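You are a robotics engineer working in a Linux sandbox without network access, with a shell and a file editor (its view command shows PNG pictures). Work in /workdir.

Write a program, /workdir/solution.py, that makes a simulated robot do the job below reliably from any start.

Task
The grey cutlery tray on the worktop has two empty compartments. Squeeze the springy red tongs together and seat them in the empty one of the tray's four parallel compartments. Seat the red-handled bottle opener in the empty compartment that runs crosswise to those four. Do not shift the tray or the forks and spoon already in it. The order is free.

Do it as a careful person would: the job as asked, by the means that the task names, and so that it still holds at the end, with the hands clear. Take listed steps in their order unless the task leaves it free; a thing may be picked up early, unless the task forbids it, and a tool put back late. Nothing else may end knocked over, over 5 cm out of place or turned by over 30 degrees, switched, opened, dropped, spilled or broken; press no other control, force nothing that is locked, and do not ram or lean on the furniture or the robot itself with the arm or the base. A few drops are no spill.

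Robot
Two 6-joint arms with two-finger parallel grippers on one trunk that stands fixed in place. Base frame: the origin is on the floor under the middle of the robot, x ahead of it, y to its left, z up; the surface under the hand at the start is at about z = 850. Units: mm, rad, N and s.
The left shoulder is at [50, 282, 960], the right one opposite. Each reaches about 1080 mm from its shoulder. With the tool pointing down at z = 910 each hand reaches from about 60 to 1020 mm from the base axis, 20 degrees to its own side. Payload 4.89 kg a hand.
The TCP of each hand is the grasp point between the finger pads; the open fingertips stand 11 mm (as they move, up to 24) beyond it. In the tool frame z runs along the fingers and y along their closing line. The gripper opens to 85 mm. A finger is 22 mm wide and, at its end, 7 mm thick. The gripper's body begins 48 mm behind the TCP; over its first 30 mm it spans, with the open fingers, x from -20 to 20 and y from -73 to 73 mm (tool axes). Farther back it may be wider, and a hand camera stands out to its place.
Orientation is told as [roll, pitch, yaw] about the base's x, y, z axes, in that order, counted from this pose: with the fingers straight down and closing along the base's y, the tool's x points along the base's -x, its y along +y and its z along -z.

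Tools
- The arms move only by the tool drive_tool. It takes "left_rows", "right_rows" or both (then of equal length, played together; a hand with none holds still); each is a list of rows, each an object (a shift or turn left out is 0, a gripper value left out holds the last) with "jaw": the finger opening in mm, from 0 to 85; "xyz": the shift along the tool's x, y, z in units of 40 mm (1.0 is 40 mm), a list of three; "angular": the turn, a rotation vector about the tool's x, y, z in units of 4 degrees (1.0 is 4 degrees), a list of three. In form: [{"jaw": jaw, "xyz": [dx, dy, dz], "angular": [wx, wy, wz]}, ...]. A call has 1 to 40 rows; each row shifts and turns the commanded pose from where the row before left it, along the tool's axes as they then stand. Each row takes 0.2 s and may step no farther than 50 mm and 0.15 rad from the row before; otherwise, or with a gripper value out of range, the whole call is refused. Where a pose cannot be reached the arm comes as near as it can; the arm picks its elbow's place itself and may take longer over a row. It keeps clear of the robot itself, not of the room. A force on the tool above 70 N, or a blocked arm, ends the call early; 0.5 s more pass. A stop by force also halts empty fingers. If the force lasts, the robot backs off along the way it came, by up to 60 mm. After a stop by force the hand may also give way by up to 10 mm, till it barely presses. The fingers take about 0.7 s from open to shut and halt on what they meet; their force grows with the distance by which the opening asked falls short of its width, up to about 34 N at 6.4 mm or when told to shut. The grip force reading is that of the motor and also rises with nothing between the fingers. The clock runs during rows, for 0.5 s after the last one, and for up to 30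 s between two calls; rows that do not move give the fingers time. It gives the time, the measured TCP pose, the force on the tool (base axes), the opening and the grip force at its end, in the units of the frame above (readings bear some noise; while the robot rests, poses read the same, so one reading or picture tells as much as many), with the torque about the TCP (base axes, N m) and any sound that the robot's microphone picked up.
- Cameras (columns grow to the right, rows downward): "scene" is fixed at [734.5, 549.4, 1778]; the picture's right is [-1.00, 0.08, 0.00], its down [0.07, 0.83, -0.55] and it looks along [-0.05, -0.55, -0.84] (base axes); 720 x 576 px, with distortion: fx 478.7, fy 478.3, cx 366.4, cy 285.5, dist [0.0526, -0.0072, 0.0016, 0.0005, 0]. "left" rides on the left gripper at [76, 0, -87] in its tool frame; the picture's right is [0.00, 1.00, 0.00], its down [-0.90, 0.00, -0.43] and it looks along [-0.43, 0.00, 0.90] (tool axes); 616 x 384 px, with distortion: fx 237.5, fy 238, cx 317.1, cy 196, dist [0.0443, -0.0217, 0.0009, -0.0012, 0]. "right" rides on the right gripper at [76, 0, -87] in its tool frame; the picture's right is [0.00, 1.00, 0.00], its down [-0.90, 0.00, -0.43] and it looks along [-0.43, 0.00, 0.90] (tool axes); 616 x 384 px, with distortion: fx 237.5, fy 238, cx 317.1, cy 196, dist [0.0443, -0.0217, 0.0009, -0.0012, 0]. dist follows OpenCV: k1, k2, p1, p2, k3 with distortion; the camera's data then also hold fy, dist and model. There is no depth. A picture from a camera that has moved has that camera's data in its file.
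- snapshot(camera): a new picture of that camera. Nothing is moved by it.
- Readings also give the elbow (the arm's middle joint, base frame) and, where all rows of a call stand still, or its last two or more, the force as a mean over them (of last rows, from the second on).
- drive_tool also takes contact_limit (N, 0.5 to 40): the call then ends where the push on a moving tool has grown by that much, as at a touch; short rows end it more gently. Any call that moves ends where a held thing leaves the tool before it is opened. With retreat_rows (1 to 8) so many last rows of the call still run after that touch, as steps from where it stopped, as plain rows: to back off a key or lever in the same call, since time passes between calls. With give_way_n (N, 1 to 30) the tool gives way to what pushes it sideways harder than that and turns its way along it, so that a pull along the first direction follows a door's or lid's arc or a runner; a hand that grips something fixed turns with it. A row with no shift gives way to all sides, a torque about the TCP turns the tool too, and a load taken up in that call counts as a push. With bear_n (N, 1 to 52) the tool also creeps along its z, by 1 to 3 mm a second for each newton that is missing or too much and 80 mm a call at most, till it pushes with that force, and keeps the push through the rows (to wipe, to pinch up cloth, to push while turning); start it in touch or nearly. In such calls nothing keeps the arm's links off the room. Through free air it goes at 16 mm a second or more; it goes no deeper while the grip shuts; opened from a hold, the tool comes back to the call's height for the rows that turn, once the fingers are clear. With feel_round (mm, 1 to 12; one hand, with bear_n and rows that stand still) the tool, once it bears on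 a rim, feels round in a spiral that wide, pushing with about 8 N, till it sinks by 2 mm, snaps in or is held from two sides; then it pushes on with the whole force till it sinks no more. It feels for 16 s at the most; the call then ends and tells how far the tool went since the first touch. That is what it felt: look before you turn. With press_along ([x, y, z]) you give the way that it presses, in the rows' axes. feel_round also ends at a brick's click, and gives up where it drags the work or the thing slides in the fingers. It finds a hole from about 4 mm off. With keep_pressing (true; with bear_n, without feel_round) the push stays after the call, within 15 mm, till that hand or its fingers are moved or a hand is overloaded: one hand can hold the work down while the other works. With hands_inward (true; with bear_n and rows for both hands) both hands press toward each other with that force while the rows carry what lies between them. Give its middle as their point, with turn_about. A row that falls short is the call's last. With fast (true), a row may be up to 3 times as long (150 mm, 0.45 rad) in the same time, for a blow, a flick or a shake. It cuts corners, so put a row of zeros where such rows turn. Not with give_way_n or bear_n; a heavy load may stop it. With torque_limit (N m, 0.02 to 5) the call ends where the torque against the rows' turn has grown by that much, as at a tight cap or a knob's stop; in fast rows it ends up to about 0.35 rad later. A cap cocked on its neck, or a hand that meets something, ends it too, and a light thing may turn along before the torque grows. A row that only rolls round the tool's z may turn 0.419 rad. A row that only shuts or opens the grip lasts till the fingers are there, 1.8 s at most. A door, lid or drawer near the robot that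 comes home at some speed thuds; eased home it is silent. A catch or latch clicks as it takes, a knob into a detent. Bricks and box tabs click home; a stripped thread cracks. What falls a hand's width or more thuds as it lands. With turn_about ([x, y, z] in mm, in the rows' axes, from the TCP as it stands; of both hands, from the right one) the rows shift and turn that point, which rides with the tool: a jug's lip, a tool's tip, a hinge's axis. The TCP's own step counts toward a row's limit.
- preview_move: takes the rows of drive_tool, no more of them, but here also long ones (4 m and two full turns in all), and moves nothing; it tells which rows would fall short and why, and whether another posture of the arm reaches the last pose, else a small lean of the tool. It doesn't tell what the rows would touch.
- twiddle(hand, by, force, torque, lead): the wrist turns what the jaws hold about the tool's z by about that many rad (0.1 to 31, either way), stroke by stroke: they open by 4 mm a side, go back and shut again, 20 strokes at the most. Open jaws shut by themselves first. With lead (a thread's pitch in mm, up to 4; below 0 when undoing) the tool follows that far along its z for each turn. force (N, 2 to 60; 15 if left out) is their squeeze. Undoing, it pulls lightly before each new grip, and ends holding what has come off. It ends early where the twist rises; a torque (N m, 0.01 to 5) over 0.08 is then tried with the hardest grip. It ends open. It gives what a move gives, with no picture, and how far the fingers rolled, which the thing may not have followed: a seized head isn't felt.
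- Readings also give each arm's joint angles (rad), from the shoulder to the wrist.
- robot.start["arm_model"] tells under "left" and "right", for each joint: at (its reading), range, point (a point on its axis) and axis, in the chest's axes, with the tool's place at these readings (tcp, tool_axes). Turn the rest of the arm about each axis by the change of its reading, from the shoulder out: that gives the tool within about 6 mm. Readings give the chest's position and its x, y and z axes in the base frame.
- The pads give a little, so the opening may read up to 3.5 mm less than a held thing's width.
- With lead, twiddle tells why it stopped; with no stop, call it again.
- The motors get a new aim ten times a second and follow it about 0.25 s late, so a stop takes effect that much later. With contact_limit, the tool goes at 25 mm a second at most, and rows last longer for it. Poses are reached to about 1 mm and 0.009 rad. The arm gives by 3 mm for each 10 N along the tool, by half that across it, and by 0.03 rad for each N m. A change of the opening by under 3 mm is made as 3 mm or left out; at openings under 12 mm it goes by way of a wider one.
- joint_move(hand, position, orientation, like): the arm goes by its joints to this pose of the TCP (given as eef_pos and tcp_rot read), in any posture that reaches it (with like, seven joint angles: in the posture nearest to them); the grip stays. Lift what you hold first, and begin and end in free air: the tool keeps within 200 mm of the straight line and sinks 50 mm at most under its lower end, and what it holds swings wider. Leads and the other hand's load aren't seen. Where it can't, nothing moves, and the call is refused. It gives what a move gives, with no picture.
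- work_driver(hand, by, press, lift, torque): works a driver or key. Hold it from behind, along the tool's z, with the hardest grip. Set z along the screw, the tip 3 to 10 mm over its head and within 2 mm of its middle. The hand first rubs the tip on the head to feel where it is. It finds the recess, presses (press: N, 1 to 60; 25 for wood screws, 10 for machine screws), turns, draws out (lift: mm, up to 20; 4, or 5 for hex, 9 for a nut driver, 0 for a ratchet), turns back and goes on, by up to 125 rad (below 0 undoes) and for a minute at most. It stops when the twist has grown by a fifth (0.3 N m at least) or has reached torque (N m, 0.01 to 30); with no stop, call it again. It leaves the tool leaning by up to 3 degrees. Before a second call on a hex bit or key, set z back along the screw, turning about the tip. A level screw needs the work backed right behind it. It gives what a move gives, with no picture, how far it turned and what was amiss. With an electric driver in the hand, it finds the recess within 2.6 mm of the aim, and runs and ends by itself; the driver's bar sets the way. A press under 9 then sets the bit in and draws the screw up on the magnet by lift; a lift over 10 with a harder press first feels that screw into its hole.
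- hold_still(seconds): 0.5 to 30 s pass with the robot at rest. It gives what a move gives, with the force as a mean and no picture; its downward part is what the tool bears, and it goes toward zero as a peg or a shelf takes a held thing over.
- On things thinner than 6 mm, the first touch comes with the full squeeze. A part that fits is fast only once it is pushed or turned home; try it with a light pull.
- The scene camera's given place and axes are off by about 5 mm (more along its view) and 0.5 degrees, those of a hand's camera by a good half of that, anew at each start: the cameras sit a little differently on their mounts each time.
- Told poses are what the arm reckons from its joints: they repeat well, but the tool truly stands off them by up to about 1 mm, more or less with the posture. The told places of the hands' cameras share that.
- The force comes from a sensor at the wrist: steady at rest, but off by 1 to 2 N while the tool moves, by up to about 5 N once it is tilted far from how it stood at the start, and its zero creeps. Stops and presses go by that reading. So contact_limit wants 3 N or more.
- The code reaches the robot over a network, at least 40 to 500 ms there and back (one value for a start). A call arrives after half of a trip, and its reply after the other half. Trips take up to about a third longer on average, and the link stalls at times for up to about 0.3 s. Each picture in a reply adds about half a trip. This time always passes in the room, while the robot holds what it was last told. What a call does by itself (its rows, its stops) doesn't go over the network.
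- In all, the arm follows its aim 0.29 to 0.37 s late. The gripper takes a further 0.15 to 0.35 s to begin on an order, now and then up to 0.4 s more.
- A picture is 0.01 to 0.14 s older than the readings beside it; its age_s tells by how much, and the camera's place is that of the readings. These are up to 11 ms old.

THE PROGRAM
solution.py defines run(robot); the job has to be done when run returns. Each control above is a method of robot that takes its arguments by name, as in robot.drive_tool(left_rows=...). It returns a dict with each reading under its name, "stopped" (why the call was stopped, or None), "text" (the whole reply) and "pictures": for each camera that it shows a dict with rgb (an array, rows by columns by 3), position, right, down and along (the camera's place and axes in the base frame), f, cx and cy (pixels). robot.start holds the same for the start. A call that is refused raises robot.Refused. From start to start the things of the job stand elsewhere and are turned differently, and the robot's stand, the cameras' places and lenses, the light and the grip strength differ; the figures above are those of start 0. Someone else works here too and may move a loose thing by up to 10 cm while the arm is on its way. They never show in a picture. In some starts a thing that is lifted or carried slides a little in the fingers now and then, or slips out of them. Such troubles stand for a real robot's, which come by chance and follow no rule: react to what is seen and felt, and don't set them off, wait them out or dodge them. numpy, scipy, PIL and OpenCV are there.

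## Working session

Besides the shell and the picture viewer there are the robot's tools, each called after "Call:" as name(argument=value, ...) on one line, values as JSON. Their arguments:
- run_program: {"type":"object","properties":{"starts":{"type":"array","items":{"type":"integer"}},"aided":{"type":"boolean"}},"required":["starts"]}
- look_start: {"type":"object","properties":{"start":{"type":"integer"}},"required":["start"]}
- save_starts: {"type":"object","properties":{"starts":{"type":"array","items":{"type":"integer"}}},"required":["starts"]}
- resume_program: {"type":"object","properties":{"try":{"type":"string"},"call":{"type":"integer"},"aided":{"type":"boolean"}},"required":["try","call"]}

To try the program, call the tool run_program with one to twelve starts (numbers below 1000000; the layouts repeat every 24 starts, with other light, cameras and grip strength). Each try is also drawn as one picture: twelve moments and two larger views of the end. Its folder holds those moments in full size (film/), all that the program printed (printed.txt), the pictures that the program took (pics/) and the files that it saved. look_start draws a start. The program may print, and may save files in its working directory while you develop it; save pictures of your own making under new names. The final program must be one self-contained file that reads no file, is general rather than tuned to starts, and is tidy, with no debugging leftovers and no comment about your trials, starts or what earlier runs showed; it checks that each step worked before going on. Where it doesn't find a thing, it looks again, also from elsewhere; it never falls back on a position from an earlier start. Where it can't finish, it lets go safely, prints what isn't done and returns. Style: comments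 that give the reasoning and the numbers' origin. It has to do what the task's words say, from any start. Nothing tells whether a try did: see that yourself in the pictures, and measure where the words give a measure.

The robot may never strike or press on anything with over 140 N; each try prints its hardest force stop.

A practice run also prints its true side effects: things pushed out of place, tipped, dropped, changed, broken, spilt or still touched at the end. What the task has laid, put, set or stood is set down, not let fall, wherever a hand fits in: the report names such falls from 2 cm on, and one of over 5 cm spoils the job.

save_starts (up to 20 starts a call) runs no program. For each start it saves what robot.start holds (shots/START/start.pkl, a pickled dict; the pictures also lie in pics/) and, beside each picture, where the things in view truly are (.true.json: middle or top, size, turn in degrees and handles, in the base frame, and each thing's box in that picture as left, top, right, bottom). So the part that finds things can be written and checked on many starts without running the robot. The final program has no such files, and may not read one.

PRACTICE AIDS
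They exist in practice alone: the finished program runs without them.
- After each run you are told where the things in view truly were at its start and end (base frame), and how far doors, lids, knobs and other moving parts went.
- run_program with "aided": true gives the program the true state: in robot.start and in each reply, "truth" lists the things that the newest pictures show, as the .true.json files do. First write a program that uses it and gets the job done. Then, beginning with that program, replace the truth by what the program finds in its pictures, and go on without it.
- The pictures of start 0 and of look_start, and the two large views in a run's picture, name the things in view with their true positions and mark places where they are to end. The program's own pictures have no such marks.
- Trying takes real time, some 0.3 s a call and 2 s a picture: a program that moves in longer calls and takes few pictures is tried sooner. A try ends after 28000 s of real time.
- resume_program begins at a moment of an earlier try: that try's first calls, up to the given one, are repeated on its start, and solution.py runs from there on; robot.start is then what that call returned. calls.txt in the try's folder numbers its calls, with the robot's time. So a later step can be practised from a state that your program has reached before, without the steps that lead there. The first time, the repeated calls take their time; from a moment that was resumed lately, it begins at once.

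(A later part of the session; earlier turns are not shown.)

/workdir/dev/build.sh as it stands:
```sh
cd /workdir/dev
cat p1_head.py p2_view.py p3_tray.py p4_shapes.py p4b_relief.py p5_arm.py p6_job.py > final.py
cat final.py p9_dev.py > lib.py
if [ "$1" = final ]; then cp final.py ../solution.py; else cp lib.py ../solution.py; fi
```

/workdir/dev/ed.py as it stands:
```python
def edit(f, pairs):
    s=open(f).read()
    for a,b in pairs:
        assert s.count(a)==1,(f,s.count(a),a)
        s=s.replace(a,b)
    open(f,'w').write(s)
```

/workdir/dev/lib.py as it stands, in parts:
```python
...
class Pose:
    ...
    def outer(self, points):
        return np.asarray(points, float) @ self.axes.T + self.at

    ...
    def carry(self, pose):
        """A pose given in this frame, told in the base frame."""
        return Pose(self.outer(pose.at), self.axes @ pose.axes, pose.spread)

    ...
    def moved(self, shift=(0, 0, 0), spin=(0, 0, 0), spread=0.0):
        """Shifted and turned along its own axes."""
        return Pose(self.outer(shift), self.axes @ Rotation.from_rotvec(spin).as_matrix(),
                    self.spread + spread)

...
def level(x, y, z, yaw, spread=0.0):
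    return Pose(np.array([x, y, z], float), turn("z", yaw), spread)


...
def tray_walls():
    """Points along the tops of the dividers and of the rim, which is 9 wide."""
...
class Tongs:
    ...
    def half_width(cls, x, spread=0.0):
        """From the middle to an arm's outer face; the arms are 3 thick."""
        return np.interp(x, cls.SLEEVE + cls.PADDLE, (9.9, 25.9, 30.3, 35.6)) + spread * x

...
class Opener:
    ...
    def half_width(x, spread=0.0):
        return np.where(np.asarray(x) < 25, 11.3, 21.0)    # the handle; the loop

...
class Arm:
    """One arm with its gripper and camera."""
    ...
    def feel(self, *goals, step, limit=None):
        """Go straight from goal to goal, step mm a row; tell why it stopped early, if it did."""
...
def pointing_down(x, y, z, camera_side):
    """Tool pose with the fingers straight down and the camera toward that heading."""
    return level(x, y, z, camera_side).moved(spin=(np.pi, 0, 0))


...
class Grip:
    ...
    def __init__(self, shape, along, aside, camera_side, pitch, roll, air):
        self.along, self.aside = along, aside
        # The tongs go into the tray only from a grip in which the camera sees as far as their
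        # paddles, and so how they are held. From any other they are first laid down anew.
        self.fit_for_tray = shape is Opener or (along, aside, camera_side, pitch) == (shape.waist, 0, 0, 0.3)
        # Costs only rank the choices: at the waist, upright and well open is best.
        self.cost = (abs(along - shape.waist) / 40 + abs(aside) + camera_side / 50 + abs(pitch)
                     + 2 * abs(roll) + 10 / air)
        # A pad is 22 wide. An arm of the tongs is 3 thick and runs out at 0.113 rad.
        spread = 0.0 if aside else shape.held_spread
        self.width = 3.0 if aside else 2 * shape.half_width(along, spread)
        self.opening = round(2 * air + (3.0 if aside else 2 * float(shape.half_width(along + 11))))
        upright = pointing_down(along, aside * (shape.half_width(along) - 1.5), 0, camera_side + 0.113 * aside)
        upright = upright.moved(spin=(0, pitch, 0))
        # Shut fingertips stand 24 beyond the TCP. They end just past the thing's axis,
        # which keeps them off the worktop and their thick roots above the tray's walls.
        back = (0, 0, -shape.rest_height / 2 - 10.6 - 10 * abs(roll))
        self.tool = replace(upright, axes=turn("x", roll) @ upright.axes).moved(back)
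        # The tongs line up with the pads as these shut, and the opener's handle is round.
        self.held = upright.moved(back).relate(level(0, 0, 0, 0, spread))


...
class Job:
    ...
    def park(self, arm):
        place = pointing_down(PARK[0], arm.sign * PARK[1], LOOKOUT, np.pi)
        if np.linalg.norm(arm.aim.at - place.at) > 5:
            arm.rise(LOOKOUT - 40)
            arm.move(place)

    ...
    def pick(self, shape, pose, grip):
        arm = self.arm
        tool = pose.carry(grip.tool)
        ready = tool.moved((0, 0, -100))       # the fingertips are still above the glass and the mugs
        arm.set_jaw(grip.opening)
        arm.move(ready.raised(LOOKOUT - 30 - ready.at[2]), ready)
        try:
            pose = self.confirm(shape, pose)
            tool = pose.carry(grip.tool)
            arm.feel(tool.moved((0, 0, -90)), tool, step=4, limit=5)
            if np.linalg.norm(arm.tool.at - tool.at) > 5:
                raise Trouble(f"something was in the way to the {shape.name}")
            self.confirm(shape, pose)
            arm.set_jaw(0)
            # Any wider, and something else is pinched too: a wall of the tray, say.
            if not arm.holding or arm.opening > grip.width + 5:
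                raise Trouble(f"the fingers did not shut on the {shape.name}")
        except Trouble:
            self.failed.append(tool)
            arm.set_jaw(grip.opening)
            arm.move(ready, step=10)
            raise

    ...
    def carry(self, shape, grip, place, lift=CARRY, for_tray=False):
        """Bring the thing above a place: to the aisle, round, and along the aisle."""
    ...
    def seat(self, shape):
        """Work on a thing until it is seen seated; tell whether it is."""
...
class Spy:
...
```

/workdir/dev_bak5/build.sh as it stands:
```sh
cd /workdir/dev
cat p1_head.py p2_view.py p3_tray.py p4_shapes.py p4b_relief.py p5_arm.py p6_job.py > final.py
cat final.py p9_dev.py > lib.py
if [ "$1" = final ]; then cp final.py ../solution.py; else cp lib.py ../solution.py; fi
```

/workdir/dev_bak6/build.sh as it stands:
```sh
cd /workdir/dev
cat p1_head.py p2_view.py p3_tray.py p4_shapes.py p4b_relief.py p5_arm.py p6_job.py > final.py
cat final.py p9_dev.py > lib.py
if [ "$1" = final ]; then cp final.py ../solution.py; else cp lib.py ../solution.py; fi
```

Call:
run_program(starts=[1,5], aided=true)

```text
start 1: the program ran to its end; ended at 263 s after 97 calls; force stops 0; side effects: none; picture: runs/041_start1/film.png
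truly, at the start (base frame, mm): tongs middle [698.0, -251.0, 865.0], turned 0.0 degrees; cutlery tray top [649.0, 65.0, 854.0], turned 87.0 degrees; bottle opener middle [547.0, 262.0, 862.0], turned -102.0 degrees; cutlery tray top [472.0, -27.0, 854.0], turned 87.0 degrees; cereal bowl middle [760.0, 220.0, 884.0], turned -90.0 degrees; sponge middle [730.0, 380.0, 866.0]; fork middle [628.0, -124.0, 865.0], turned 177.0 degrees; fork middle [648.0, -154.0, 865.0], turned 177.0 degrees; fork middle [622.0, -84.0, 865.0], turned 177.0 degrees; cutlery tray middle [610.0, -35.0, 875.0], turned 87.0 degrees; fork middle [660.0, -58.0, 865.0], turned 177.0 degrees; spoon middle [657.0, -5.0, 863.0], turned 179.0 degrees; dish brush middle [885.0, 240.0, 870.0], turned -87.0 degrees; tumbler middle [715.0, -390.0, 896.0], turned -90.0 degrees; sink plug middle [860.0, 430.0, 863.0], turned -90.0 degrees; top left drawer middle [642.0, 278.0, 689.0], slid to 0.0 (shut 0.0, open 400.0)
truly, at the end (base frame, mm): tongs middle [649.0, 74.0, 869.0], turned -6.0 degrees; cutlery tray top [649.0, 65.0, 854.0], turned 87.0 degrees; bottle opener middle [547.0, 262.0, 862.0], turned -102.0 degrees; cutlery tray top [472.0, -27.0, 854.0], turned 87.0 degrees; spoon middle [657.0, -5.0, 863.0], turned 179.0 degrees; cutlery tray middle [610.0, -35.0, 875.0], turned 87.0 degrees; fork middle [660.0, -58.0, 865.0], turned 177.0 degrees; fork middle [622.0, -84.0, 865.0], turned 177.0 degrees; cereal bowl middle [760.0, 220.0, 884.0], turned -90.0 degrees; fork middle [628.0, -124.0, 865.0], turned 177.0 degrees; fork middle [648.0, -153.0, 865.0], turned 177.0 degrees; sponge middle [730.0, 380.0, 866.0]; slice of bread middle [709.0, 610.0, 863.0]; side plate middle [710.0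, 610.0, 860.0], turned -90.0 degrees; dish brush middle [885.0, 240.0, 870.0], turned -87.0 degrees; teaspoon middle [975.0, 170.0, 857.0], turned -86.0 degrees
truly, parts that move: top left drawer slides from 0 (shut) to 400 (open) mm: 0 at the start, 0 to 0 on the way, 0 at the end; toaster lever slides from 0 (shut) to 76 (open) mm: -0 at the start, -0 to -0 on the way, -0 at the end; toaster cancel button slides from 0 (shut) to 2 (open) mm: -0 at the start, -0 to -0 on the way, -0 at the end; toaster browning dial turns from 0 (shut) to 250 (open) degrees: 100 at the start, 100 to 100 on the way, 100 at the end; dial turns from 0 (shut) to 355 (open) degrees: 0 at the start, 0 to 0 on the way, 0 at the end
Looking again: test drop.
True

start 5: the program ran to its end; ended at 270 s after 104 calls; force stops 0; side effects: none; picture: runs/041_start5/film.png
truly, at the start (base frame, mm): tongs middle [545.0, -383.0, 865.0], turned -84.0 degrees; cutlery tray top [606.0, 60.0, 854.0], turned 85.0 degrees; bottle opener middle [548.0, 397.0, 862.0], turned -124.0 degrees; cutlery tray top [427.0, -27.0, 854.0], turned 85.0 degrees; fork middle [579.0, -129.0, 865.0], turned 175.0 degrees; fork middle [598.0, -159.0, 865.0], turned 175.0 degrees; fork middle [575.0, -88.0, 865.0], turned 175.0 degrees; fork middle [613.0, -64.0, 865.0], turned 175.0 degrees; cutlery tray middle [564.0, -39.0, 875.0], turned 85.0 degrees; spoon middle [612.0, -10.0, 863.0], turned 177.0 degrees; tumbler middle [715.0, -340.0, 896.0], turned -90.0 degrees; cereal bowl middle [760.0, 270.0, 884.0], turned -90.0 degrees; toaster cancel button middle [825.0, -340.0, 888.0], slid to -0.0 (shut 0.0, open 2.0); sponge middle [730.0, 430.0, 866.0]; toaster browning dial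 middle [821.0, -400.0, 888.0], turned to 100.0 degrees (shut 0.0, open 250.0)
truly, at the end (base frame, mm): tongs middle [606.0, 70.0, 869.0], turned -9.0 degrees; cutlery tray top [605.0, 59.0, 854.0], turned 85.0 degrees; bottle opener middle [548.0, 397.0, 862.0], turned -124.0 degrees; cutlery tray top [426.0, -28.0, 854.0], turned 85.0 degrees; spoon middle [611.0, -11.0, 863.0], turned 177.0 degrees; cutlery tray middle [563.0, -40.0, 875.0], turned 85.0 degrees; fork middle [613.0, -64.0, 865.0], turned 175.0 degrees; fork middle [574.0, -89.0, 865.0], turned 175.0 degrees; fork middle [579.0, -129.0, 865.0], turned 175.0 degrees; fork middle [598.0, -159.0, 865.0], turned 175.0 degrees; sponge middle [730.0, 430.0, 866.0]; cereal bowl middle [760.0, 270.0, 884.0], turned -90.0 degrees; slice of bread middle [709.0, 660.0, 863.0]; side plate middle [710.0, 660.0, 860.0], turned -90.0 degrees; dish brush middle [885.0, 290.0, 870.0], turned -87.0 degrees
truly, parts that move: toaster cancel button slides from 0 (shut) to 2 (open) mm: -0 at the start, -0 to -0 on the way, -0 at the end; toaster browning dial turns from 0 (shut) to 250 (open) degrees: 100 at the start, 100 to 100 on the way, 100 at the end; toaster lever slides from 0 (shut) to 76 (open) mm: -0 at the start, -0 to -0 on the way, -0 at the end; top left drawer slides from 0 (shut) to 400 (open) mm: 0 at the start, 0 to 0 on the way, 0 at the end
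Looking again: test drop.
Looking again: the right arm was stopped: stopped in row 4 (right hand): the held thing left the tool; the commanded pose is now the measured one.
True
```

```bash
cd /workdir/dev
cat > r7.py <<'E'

def run(robot):
    robot = Spy(robot)
    job = object.__new__(Job)
    job.arms = [Arm(robot, s) for s in ("right", "left")]
    arm = job.arm = job.arms[1]
    arm.jaw = 0
    job.tray, job.aisle = level(762.4, 29.1, 0, np.radians(-89.62)), 627
    relief = object.__new__(Relief); relief.points = job.tray.outer(tray_walls())
    home = level(535.2, 375.8, 861.5, np.radians(-61.6))
    job.lane, job.surveyed, job.home, job.failed, job.most_tip = 3, set(), {Opener: (home, relief)}, [], 0.26
    job.last_seen = {Opener: job.tray.carry(level(-25, 138, 865.5, 0))}
    job.dropped = {Opener}
    job.first_views = []
    print(job.seat(Opener))
    job.park(arm)
E
cat lib.py r7.py > ../solution.py
```

```text
(no output)
```

Call:
resume_program(try="038_start137", call=69, aided=true)

```text
start 137: the program ran to its end; ended at 254 s after 28 calls; force stops 0; side effects: none; picture: runs/042_start137/film.png
truly, at the start (base frame, mm): tongs middle [553.0, -311.0, 865.0], turned -58.0 degrees; cutlery tray top [727.0, -72.0, 854.0], turned -90.0 degrees; bottle opener middle [534.0, 376.0, 862.0], turned -62.0 degrees; cutlery tray top [898.0, 30.0, 854.0], turned -90.0 degrees; cereal bowl middle [810.0, 320.0, 884.0], turned -90.0 degrees; sponge middle [780.0, 480.0, 866.0]; fork middle [715.0, 146.0, 865.0], turned 0.0 degrees; fork middle [737.0, 118.0, 865.0], turned 0.0 degrees; fork middle [745.0, 78.0, 865.0], turned 0.0 degrees; dish brush middle [935.0, 340.0, 870.0], turned -87.0 degrees; fork middle [709.0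, 50.0, 865.0], turned 0.0 degrees; tumbler middle [765.0, -290.0, 896.0], turned -90.0 degrees; cutlery tray middle [760.0, 30.0, 875.0], turned -90.0 degrees; sink plug middle [910.0, 530.0, 863.0], turned -90.0 degrees; top left drawer middle [692.0, 378.0, 689.0], slid to 0.0 (shut 0.0, open 400.0); spoon middle [715.0, -3.0, 863.0], turned 2.0 degrees
truly, at the end (base frame, mm): tongs middle [728.0, -61.0, 869.0], turned -1.0 degrees; cutlery tray top [728.0, -72.0, 854.0], turned -90.0 degrees; bottle opener middle [898.0, 74.0, 866.0], turned -88.0 degrees; cutlery tray top [899.0, 30.0, 854.0], turned -90.0 degrees; mug middle [775.0, -460.0, 897.0], turned -110.0 degrees; mug middle [780.0, -640.0, 897.0], turned -75.0 degrees; tumbler middle [765.0, -290.0, 896.0], turned -90.0 degrees; cereal bowl middle [810.0, 320.0, 884.0], turned -90.0 degrees
truly, parts that move: top left drawer slides from 0 (shut) to 400 (open) mm: 0 at the start, 0 to 0 on the way, 0 at the end; toaster cancel button slides from 0 (shut) to 2 (open) mm: -0 at the start, -0 to -0 on the way, -0 at the end; toaster browning dial turns from 0 (shut) to 250 (open) degrees: 100 at the start, 100 to 100 on the way, 100 at the end; top right drawer slides from 0 (shut) to 400 (open) mm: 0 at the start, 0 to 0 on the way, 0 at the end; toaster lever slides from 0 (shut) to 76 (open) mm: -0 at the start, -0 to -0 on the way, -0 at the end; spray bottle trigger turns from 0 (shut) to 20 (open) degrees: -0 at the start, -0 to -0 on the way, -0 at the end
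Looking again: something was in the way to the bottle opener.
True
```

```bash
cd /workdir/dev; cat ../runs/042_start137/notes.txt
```

```text
8 t203 survey left [762.0 29.5] -89.66 3 627.03 [-2.2 -2.3 3.0] [-0.038 0.183 0.030]
14 t216 sight bot [900.8 74.2 861.5][0.0 0.0 -88.8] 0.97 T[898.0, 74.0, 866.0] -88.0 0
14 t216 tray 3 True [762.1 29.3] -89.65 761.00 30.00 875.00
14 t216 seated [-44.1 139.0 861.5][0.0 0.0 0.8]
14 t216 plan left -40.00 0 [-40.0 0.0 16.4][180.0 0.0 0.0] 30 lift 967.00 room -7.54 [-25.0 138.0 865.5][4.6 0.0 0.0]
15 t222 jaw 30 30.40 0.10 [-0.8 0.3 0.6]
17 t225 confirm [-0.6 -1.5] 1.05
18 t230 stop 5 [893.0 115.4 915.0] stopped in row 20 (left hand): the force [-0.6 0.5 1.9]
18 t230 jaw 30 30.40 0.40 [-0.6 0.5 1.9]
19 t233 TROUBLE pick something was in the way to the bottle opener
27 t247 sight bot [901.1 74.0 861.5][0.0 0.0 -88.9] 0.99 T[898.0, 74.0, 866.0] -88.0 0
27 t247 tray 3 True [762.3 29.3] -89.66 761.00 30.00 875.00
27 t247 seated [-43.9 139.1 861.5][0.0 0.0 0.7]
```

View /workdir/runs/042_start137/film.png

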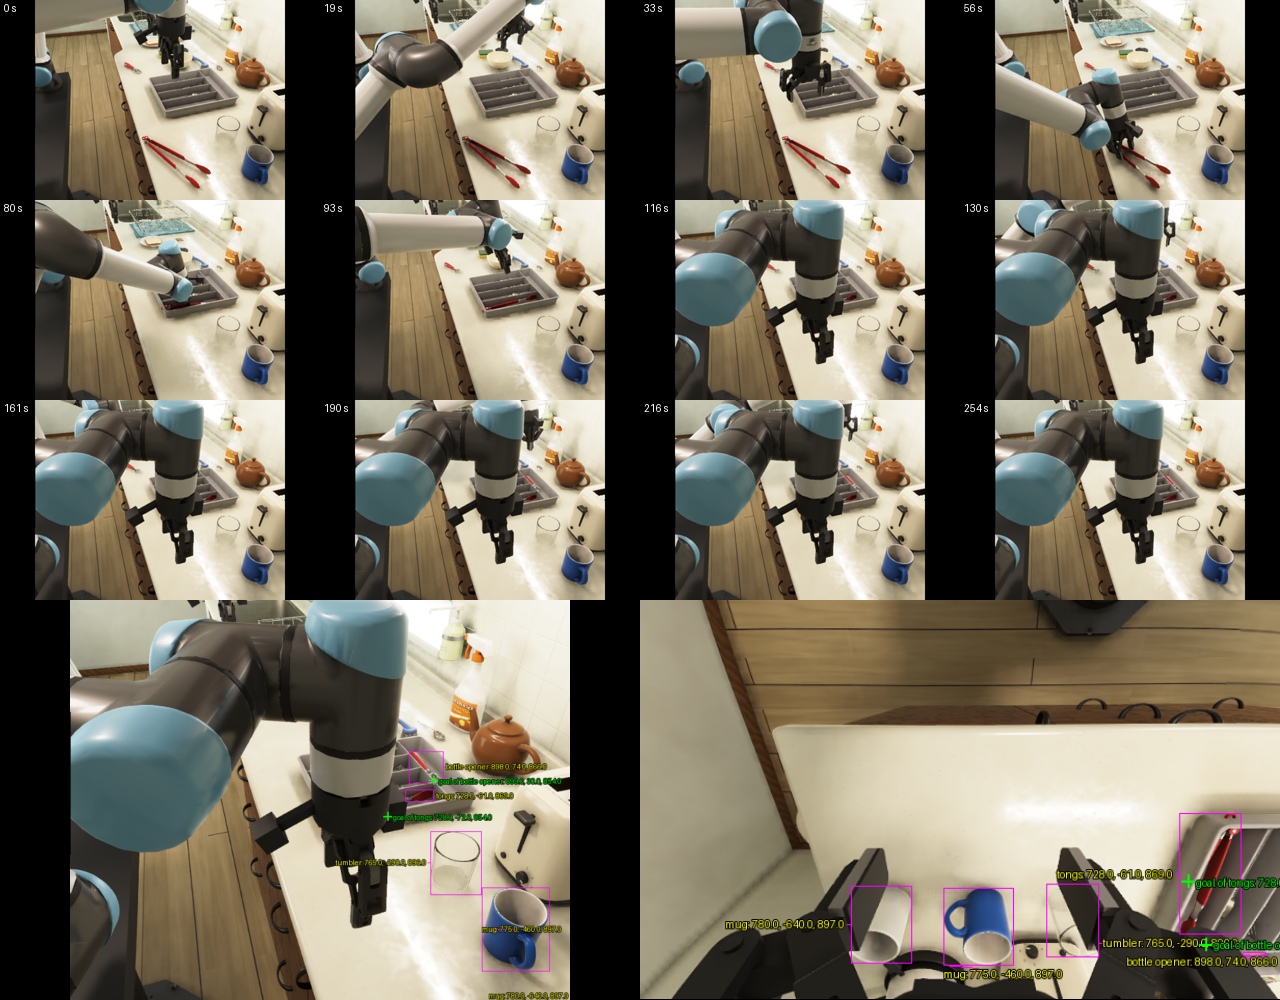

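```bash
cd /workdir/dev; python3 - <<'E'
from ed import edit
edit('p6_job.py',[
("""            arm.feel(tool.moved((0, 0, -90)), tool, step=4, limit=5)
""","""            # Higher up, the arm may be short of reach; the last 45, a wall's height, are straight.
            arm.feel(*(tool.moved((0, 0, -back)) for back in (90, 45, 0)), step=4, limit=5)
"""),
("""        upright = pointing_down(along, aside * (shape.half_width(along) - 1.5), 0, camera_side + 0.113 * aside)
        upright = upright.moved(spin=(0, pitch, 0))
""","""        across = aside * (shape.half_width(along) - 1.5)
        upright = pointing_down(along, across, 0, camera_side + 0.113 * aside).moved(spin=(0, pitch, 0))
"""),
])
E
sh build.sh; awk 'length>110' final.py; cat lib.py r7.py > ../solution.py
```

```text
(no output)
```

Call:
resume_program(try="038_start137", call=69, aided=true)

```text
start 137: the program ran to its end; ended at 285 s after 38 calls; force stops 0; side effects: none; picture: runs/043_start137/film.png
truly, at the start (base frame, mm): tongs middle [553.0, -311.0, 865.0], turned -58.0 degrees; cutlery tray top [727.0, -72.0, 854.0], turned -90.0 degrees; bottle opener middle [534.0, 376.0, 862.0], turned -62.0 degrees; cutlery tray top [898.0, 30.0, 854.0], turned -90.0 degrees; cereal bowl middle [810.0, 320.0, 884.0], turned -90.0 degrees; sponge middle [780.0, 480.0, 866.0]; fork middle [715.0, 146.0, 865.0], turned 0.0 degrees; fork middle [737.0, 118.0, 865.0], turned 0.0 degrees; fork middle [745.0, 78.0, 865.0], turned 0.0 degrees; dish brush middle [935.0, 340.0, 870.0], turned -87.0 degrees; fork middle [709.0, 50.0, 865.0], turned 0.0 degrees; tumbler middle [765.0, -290.0, 896.0], turned -90.0 degrees; cutlery tray middle [760.0, 30.0, 875.0], turned -90.0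 degrees; sink plug middle [910.0, 530.0, 863.0], turned -90.0 degrees; top left drawer middle [692.0, 378.0, 689.0], slid to 0.0 (shut 0.0, open 400.0); spoon middle [715.0, -3.0, 863.0], turned 2.0 degrees
truly, at the end (base frame, mm): tongs middle [727.0, -61.0, 869.0], turned -1.0 degrees; cutlery tray top [728.0, -73.0, 854.0], turned -90.0 degrees; bottle opener middle [899.0, 59.0, 866.0], turned -90.0 degrees; cutlery tray top [898.0, 30.0, 854.0], turned -90.0 degrees; mug middle [775.0, -460.0, 897.0], turned -110.0 degrees; mug middle [780.0, -640.0, 897.0], turned -75.0 degrees; tumbler middle [765.0, -290.0, 896.0], turned -90.0 degrees
truly, parts that move: top left drawer slides from 0 (shut) to 400 (open) mm: 0 at the start, 0 to 0 on the way, 0 at the end; spray bottle trigger turns from 0 (shut) to 20 (open) degrees: -0 at the start, -0 to -0 on the way, -0 at the end; toaster cancel button slides from 0 (shut) to 2 (open) mm: -0 at the start, -0 to -0 on the way, -0 at the end; top right drawer slides from 0 (shut) to 400 (open) mm: 0 at the start, 0 to 0 on the way, 0 at the end
True
```

```bash
cd /workdir/dev; sh build.sh final; rm -rf ../dev_bak7; cp -r ../dev ../dev_bak7; cmp final.py ../solution.py && python3 -m pyflakes ../solution.py; grep -n -i -E "trial|start [0-9]|runs?/|debug|open\(|pickle" ../solution.py
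```

```text
320:            trial = x[3:] * play if calibrate else None
321:            return np.concatenate([((view.project(pose.outer(points), trial) - pixels) * normals).sum(axis=1)
535:            trial = posed(x)
536:            corners = trial.outer(np.vstack(shape.parts(trial.spread)))
python3.13: No module named pyflakes
```

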